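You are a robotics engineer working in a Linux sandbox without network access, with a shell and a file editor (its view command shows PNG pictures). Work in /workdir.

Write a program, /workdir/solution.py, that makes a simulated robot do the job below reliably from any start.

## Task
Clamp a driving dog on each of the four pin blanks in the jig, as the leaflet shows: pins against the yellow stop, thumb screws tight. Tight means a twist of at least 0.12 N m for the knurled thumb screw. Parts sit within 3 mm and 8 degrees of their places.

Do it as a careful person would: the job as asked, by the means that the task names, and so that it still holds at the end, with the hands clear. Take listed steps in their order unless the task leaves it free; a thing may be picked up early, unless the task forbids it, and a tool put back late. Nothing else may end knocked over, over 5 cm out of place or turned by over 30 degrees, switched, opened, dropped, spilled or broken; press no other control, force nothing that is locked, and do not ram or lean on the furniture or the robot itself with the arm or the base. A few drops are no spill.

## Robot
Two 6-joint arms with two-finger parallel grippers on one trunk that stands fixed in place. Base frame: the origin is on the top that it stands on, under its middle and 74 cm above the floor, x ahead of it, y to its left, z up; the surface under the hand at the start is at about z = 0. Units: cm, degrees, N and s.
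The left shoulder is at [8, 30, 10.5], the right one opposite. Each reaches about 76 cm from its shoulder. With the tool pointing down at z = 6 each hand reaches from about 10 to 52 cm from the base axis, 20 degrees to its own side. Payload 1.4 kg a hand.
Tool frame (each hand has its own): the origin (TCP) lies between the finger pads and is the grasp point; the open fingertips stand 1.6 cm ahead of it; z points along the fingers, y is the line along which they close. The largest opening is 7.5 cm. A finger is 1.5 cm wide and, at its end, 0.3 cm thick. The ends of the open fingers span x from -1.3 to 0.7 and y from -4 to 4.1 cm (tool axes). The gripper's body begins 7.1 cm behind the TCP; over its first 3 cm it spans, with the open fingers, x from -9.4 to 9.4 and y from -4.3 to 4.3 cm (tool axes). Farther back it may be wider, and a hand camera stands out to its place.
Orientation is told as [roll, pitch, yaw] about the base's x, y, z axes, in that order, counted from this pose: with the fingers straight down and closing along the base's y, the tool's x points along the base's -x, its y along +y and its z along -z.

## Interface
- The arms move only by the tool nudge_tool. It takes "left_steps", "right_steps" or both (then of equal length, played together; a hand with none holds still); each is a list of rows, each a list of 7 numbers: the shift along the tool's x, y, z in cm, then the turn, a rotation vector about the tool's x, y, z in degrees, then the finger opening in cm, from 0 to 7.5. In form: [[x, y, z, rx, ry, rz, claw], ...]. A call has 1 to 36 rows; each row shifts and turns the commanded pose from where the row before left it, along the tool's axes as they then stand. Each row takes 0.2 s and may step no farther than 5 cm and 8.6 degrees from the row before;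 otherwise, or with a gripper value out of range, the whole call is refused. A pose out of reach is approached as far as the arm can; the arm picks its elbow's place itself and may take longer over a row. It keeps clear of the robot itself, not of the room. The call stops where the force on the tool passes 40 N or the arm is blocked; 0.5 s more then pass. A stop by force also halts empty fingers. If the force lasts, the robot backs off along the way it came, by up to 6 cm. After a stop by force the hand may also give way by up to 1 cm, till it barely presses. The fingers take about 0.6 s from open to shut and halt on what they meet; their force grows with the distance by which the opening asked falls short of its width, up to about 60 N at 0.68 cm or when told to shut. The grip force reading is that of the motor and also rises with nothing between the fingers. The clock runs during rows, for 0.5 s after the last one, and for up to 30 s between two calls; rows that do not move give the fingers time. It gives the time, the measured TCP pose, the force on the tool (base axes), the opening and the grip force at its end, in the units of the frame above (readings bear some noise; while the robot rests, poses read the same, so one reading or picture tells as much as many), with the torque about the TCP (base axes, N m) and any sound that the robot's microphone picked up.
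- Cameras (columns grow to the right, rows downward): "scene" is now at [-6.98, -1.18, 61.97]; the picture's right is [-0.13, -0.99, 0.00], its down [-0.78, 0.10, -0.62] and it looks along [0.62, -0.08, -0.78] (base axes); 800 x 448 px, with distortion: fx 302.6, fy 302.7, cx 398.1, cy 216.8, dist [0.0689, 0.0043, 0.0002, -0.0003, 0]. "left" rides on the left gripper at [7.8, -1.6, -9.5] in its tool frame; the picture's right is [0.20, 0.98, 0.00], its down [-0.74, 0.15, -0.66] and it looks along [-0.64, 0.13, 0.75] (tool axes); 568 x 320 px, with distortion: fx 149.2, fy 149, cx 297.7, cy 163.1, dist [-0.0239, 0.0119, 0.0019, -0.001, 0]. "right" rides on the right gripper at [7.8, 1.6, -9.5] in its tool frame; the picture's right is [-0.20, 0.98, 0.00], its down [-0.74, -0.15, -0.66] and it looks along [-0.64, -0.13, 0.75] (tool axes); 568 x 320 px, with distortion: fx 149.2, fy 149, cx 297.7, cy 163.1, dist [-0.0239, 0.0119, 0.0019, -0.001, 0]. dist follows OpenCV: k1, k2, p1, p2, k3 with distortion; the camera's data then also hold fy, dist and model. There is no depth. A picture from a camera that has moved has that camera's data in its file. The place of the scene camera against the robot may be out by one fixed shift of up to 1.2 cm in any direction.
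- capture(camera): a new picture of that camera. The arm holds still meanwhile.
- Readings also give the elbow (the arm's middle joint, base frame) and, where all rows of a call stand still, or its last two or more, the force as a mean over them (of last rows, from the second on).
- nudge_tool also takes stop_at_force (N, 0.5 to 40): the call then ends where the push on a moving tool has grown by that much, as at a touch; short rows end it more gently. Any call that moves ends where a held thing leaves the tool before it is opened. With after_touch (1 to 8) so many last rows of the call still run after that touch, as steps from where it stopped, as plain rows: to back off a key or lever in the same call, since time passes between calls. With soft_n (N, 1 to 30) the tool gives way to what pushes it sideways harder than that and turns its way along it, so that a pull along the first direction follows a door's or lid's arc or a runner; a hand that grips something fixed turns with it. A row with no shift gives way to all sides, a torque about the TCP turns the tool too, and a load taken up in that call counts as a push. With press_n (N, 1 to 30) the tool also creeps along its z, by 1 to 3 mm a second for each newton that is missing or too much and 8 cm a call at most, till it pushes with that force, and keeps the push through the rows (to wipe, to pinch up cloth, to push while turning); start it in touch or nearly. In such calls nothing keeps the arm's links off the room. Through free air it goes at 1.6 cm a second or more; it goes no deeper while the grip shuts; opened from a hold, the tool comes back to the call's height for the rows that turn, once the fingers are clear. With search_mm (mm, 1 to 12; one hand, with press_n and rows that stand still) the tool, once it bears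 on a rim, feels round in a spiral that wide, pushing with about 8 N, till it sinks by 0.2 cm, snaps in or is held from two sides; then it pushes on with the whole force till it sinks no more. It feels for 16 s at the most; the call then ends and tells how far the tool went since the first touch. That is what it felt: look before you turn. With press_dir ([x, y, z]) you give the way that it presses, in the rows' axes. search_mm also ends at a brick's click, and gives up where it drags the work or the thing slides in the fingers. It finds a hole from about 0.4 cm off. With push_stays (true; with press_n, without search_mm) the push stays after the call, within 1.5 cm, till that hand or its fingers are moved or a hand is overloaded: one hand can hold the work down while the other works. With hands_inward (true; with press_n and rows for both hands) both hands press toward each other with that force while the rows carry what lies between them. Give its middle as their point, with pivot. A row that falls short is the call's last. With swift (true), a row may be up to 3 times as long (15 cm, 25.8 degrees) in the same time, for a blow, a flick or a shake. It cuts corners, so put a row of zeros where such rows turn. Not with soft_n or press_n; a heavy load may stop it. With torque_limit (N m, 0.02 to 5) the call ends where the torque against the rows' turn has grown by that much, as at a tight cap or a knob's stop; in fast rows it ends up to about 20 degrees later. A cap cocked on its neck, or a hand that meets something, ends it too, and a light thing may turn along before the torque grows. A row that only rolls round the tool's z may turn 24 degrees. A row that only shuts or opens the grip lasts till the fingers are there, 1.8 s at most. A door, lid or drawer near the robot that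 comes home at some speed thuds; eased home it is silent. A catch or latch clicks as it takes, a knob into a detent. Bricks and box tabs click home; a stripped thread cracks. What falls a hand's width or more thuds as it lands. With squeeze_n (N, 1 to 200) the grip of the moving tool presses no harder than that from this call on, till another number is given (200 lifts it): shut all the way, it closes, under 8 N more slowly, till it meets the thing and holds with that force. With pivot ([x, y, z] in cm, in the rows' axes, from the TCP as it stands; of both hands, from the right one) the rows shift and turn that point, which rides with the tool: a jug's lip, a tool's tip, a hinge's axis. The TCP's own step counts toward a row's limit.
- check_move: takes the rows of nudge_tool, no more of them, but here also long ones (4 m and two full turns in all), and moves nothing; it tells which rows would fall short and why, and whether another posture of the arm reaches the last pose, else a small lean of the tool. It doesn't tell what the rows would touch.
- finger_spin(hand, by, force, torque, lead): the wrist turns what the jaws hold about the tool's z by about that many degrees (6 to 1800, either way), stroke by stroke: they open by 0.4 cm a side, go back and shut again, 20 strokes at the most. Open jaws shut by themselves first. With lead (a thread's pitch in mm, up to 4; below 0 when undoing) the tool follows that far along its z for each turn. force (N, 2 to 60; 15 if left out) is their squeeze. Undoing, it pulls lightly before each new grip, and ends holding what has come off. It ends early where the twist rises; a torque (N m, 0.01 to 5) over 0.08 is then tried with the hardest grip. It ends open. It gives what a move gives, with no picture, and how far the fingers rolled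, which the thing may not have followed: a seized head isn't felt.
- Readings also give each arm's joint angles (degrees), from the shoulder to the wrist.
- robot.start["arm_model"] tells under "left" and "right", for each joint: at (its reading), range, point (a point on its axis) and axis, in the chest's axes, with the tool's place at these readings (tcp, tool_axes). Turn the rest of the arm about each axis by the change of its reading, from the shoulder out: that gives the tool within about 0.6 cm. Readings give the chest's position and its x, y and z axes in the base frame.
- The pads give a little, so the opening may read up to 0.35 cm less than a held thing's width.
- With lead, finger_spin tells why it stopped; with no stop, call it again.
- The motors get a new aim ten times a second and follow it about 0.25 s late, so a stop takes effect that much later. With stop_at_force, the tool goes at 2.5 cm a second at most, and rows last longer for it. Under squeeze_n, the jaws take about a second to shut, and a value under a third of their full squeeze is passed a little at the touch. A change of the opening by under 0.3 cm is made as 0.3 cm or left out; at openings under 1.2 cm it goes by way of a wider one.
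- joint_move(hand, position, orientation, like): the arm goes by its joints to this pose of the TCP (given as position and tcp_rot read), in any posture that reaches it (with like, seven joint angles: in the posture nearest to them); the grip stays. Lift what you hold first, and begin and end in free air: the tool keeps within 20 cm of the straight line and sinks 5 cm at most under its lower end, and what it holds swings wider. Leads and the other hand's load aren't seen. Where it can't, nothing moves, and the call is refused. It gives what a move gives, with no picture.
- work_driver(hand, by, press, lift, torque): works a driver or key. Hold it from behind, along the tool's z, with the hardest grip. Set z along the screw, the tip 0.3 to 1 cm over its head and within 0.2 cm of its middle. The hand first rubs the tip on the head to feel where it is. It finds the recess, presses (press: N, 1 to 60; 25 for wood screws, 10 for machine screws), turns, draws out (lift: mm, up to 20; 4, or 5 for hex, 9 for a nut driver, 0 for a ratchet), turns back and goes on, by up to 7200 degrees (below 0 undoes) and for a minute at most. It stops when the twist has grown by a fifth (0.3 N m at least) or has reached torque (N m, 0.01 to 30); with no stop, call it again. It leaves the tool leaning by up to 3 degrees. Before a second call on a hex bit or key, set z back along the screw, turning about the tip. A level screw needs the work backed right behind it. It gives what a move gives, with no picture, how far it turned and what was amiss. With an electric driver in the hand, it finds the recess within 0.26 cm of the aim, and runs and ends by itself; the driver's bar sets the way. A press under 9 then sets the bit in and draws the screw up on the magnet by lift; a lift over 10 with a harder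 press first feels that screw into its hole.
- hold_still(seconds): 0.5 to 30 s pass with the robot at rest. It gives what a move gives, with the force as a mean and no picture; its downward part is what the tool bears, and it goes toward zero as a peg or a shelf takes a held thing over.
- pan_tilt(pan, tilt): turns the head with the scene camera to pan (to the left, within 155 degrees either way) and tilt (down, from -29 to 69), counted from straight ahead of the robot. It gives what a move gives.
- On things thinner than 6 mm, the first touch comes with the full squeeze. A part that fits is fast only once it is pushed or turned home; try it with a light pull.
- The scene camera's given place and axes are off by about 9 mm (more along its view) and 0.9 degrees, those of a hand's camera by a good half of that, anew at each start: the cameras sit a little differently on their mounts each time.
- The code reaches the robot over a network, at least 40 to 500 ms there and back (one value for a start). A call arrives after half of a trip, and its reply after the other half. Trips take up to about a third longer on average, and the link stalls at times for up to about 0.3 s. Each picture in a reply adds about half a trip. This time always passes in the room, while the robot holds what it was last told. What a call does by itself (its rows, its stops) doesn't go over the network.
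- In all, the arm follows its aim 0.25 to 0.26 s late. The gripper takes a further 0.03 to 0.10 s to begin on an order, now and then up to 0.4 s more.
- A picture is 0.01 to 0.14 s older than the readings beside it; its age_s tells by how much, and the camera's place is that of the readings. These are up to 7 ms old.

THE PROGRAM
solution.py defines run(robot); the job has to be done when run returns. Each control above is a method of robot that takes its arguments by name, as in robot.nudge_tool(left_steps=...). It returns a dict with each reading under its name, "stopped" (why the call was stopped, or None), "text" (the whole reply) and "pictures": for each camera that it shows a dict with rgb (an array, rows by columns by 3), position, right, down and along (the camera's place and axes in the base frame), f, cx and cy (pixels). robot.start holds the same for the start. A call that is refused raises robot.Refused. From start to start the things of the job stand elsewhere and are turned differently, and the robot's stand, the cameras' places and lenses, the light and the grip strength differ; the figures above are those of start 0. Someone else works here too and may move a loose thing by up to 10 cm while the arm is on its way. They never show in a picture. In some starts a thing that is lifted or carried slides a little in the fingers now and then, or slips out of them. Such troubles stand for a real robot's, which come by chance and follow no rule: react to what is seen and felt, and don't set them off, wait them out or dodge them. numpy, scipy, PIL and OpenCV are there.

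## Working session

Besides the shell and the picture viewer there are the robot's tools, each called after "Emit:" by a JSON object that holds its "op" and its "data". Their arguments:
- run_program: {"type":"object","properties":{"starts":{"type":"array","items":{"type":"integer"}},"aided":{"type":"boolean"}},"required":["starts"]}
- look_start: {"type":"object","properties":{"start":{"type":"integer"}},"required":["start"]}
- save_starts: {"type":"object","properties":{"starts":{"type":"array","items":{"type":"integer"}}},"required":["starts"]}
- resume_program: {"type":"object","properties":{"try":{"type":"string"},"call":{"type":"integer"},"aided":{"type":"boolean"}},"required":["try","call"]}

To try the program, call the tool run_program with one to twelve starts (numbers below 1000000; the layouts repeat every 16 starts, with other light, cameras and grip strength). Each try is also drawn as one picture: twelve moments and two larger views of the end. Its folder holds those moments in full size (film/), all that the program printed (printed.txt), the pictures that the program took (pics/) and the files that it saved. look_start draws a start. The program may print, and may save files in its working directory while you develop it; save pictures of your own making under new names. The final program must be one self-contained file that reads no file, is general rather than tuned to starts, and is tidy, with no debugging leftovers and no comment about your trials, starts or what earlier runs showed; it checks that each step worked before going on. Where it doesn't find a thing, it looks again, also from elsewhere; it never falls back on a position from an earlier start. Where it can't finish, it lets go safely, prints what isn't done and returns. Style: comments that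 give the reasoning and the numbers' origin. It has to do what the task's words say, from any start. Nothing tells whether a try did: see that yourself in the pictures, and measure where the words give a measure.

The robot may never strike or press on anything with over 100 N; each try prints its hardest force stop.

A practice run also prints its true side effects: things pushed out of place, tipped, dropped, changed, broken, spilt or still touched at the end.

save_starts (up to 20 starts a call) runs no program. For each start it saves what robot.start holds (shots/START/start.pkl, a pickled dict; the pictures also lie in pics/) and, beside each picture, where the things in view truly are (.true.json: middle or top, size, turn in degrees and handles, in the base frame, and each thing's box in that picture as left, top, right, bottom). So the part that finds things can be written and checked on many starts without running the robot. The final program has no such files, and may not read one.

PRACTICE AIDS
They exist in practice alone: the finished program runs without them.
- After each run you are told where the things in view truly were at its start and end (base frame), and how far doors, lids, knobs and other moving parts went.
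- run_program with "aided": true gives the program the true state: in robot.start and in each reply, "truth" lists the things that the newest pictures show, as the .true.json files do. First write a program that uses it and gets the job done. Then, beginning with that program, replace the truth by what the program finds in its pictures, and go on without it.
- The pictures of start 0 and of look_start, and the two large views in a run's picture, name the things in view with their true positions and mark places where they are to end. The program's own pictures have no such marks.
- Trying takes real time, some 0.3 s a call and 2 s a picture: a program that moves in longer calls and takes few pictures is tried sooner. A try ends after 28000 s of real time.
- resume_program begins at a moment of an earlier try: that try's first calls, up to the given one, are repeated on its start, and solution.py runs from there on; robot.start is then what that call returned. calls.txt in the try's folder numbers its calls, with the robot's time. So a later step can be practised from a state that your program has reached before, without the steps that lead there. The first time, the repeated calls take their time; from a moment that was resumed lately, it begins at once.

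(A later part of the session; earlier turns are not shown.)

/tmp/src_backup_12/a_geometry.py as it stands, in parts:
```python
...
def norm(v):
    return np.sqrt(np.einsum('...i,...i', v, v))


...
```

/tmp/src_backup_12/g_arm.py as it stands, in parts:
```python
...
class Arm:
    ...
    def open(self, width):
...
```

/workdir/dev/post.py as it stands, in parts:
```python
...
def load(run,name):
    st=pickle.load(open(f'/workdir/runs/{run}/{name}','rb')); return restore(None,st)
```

View /tmp/chk444.png

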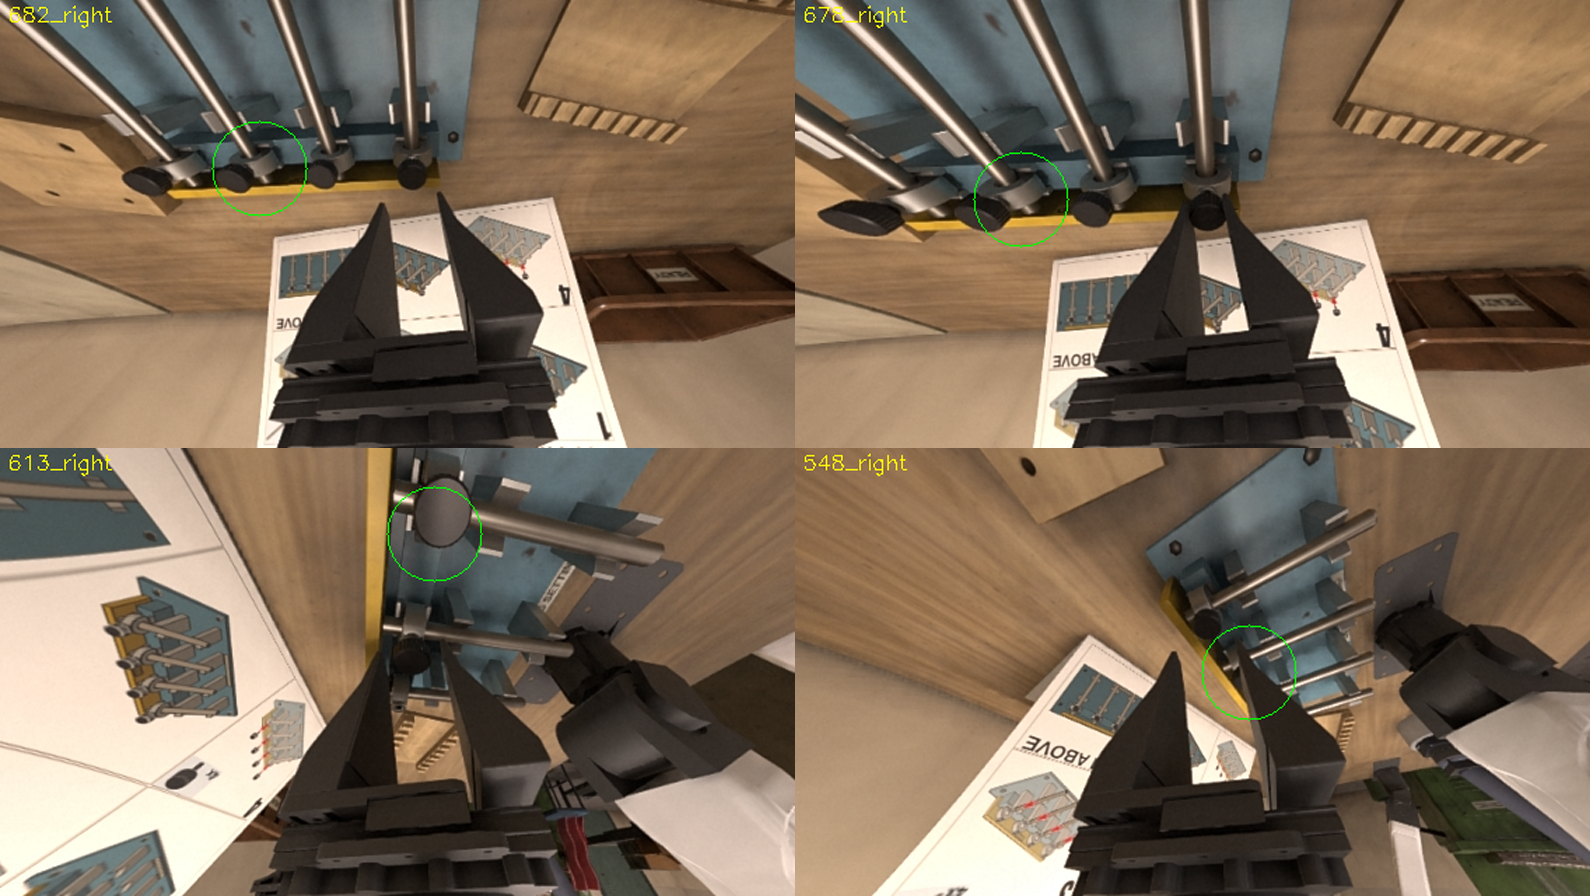

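View /workdir/runs/047_start444/film.png

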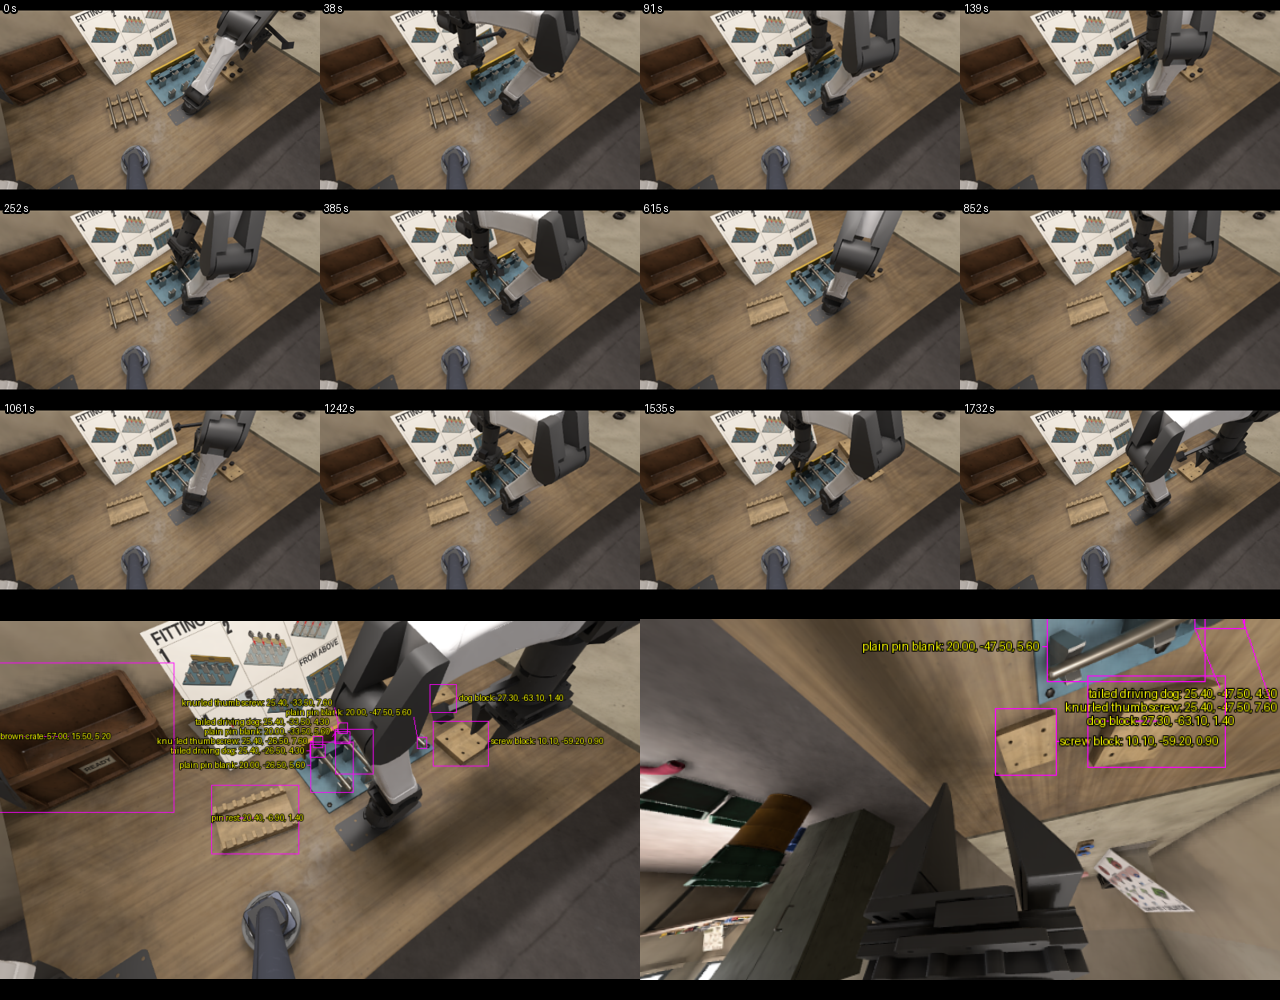

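```bash
cd /workdir && grep -v "nudge_tool$\|capture$" runs/046_start407/calls.txt runs/046_start408/calls.txt runs/047_start433/calls.txt | awk '{print $1,$2,$4}' | sed 's/runs.0.._start//; s/.calls.txt//' | tr '\n' ';'; python - <<'E'
import glob,json,numpy as np
for r in ('046_start407','046_start408','047_start433'):
    fs=sorted(f for f in glob.glob(f'/workdir/runs/{r}/pics/*.json') if 'true' not in f)
    out=[];prev=None
    for f in fs:
        n=int(f.split('/')[-1][:3]); d=json.load(open(f)); p=np.array(d['position'])
        if n>320 and (prev is None or np.linalg.norm(p-prev)>8): out.append(f"{n}:{np.round(p).astype(int).tolist()}")
        prev=p
    print('\n',r,' '.join(out))
E
```

```text
407:58 96.4 joint_move;407:182 339.3 joint_move;407:202 371.7 joint_move;407:228 426.1 joint_move;407:230 428.7 joint_move;407:278 520.7 joint_move;407:286 536.6 joint_move;407:408 845.1 joint_move;407:414 855.7 joint_move;407:419 863.4 joint_move;407:518 1132.4 joint_move;407:524 1142.7 joint_move;407:630 1411.0 joint_move;407:636 1420.8 joint_move;407:655 1456.6 joint_move;407:687 1631.7 joint_move;407:770 1875.6 joint_move;407:776 1885.4 joint_move;408:14 26.4 joint_move;408:66 111.2 joint_move;408:150 267.6 joint_move;408:172 301.9 joint_move;408:185 335.2 joint_move;408:188 338.4 joint_move;408:196 348.9 joint_move;408:203 357.8 joint_move;408:238 422.8 joint_move;408:248 437.0 joint_move;408:253 443.0 joint_move;408:270 466.9 joint_move;408:280 481.1 joint_move;408:294 509.2 joint_move;408:298 517.6 joint_move;408:422 832.2 joint_move;408:428 843.0 joint_move;408:526 1117.0 joint_move;408:532 1126.3 joint_move;408:548 1156.3 joint_move;408:647 1485.0 joint_move;408:653 1495.1 joint_move;408:669 1523.3 joint_move;408:769 1843.8 joint_move;408:775 1853.4 joint_move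;433:13 32.0 joint_move;433:92 194.8 joint_move;433:174 423.6 joint_move;433:182 437.7 joint_move;433:210 510.4 joint_move;433:217 521.1 joint_move;433:267 635.6 joint_move;433:275 654.2 joint_move;433:293 691.0 joint_move;433:316 741.1 joint_move;433:397 1002.6 joint_move;433:403 1014.6 joint_move;433:502 1312.2 joint_move;433:508 1323.8 joint_move;433:526 1364.5 joint_move;433:549 1480.6 joint_move;433:551 1489.8 joint_move;433:580 1538.9 joint_move;433:586 1553.2 joint_move;433:648 1775.8 joint_move;433:654 1787.3 joint_move;433:753 2087.2 joint_move;433:759 2099.3 joint_move;433:764 2108.2 joint_move;
 046_start407 355:[12, -37, 17] 366:[26, -26, 24] 389:[39, -36, 23] 474:[16, -30, 17] 484:[27, -22, 24] 505:[40, -28, 23] 588:[13, -36, 15] 598:[26, -12, 22] 623:[43, -12, 23] 705:[16, -30, 16] 719:[33, -30, 18] 722:[26, -39, 17] 724:[32, -35, 19] 726:[26, -42, 16] 730:[28, -37, 13] 733:[33, -33, 19] 735:[36, -25, 16] 750:[36, -11, 26] 768:[42, -20, 23]

 046_start408 323:[17, 21, 19] 338:[22, -25, 24] 386:[37, -35, 25] 485:[15, -35, 17] 495:[38, -28, 25] 594:[14, -35, 16] 610:[23, -36, 16] 614:[17, -48, 18] 617:[20, -34, 17] 628:[40, -12, 25] 720:[15, -29, 17] 736:[10, -40, 18] 738:[19, -42, 18] 740:[12, -37, 20] 753:[39, -19, 26]

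 047_start433 352:[16, -37, 17] 365:[26, -28, 24] 381:[39, -36, 23] 464:[15, -34, 17] 474:[27, -22, 24] 492:[41, -28, 23] 574:[19, -37, 16] 588:[40, -29, 17] 590:[30, -32, 16] 595:[41, -36, 18] 612:[20, -11, 8] 642:[43, -13, 22] 725:[18, -33, 16] 735:[26, -18, 23] 753:[42, -20, 23]
```

```bash
cd /workdir && python - <<'E'
import glob,cv2,numpy as np
tiles=[]
for r,ns in (('046_start407',(724,730,735)),('046_start408',(614,617,738)),('047_start433',(590,595,612))):
    row=[]
    for n in ns:
        im=cv2.imread(glob.glob(f'/workdir/runs/{r}/pics/{n}_*.png')[0]); cv2.putText(im,f'{r[-3:]} {n}',(5,15),0,.5,(0,255,255),1); row.append(im)
    tiles.append(np.hstack(row))
cv2.imwrite('/tmp/slips.png',np.vstack(tiles))
E
cmp solution.py /tmp/final_v1.py && echo same
```

```text
same
```

View /tmp/slips.png

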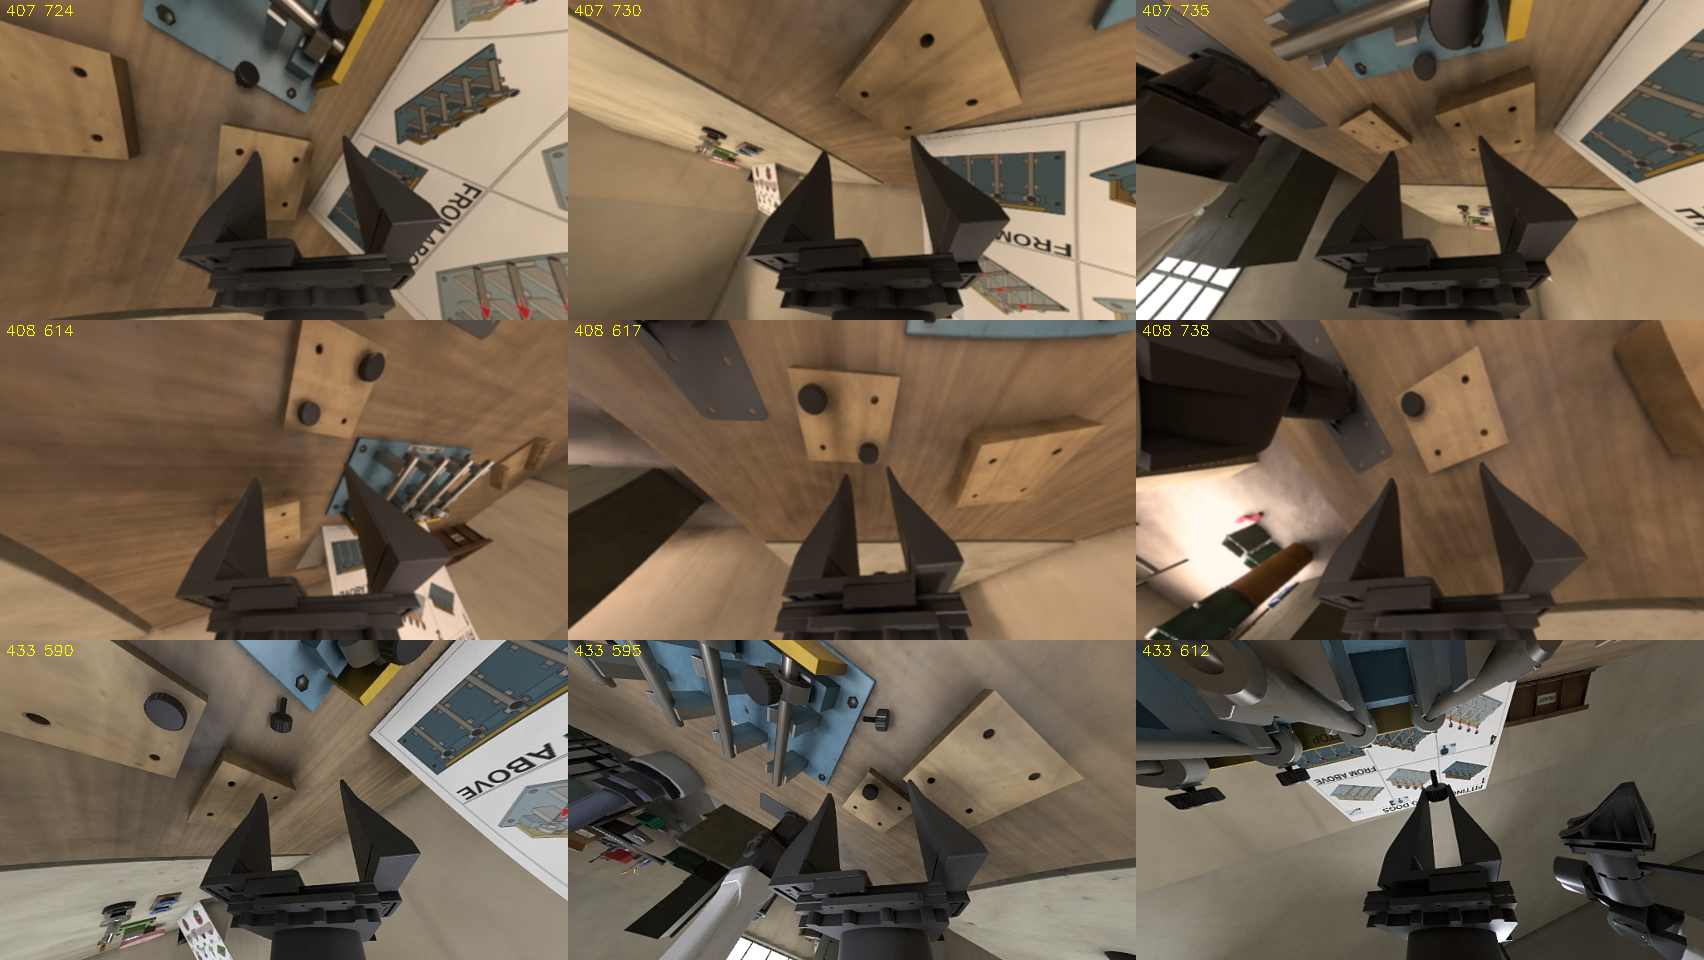

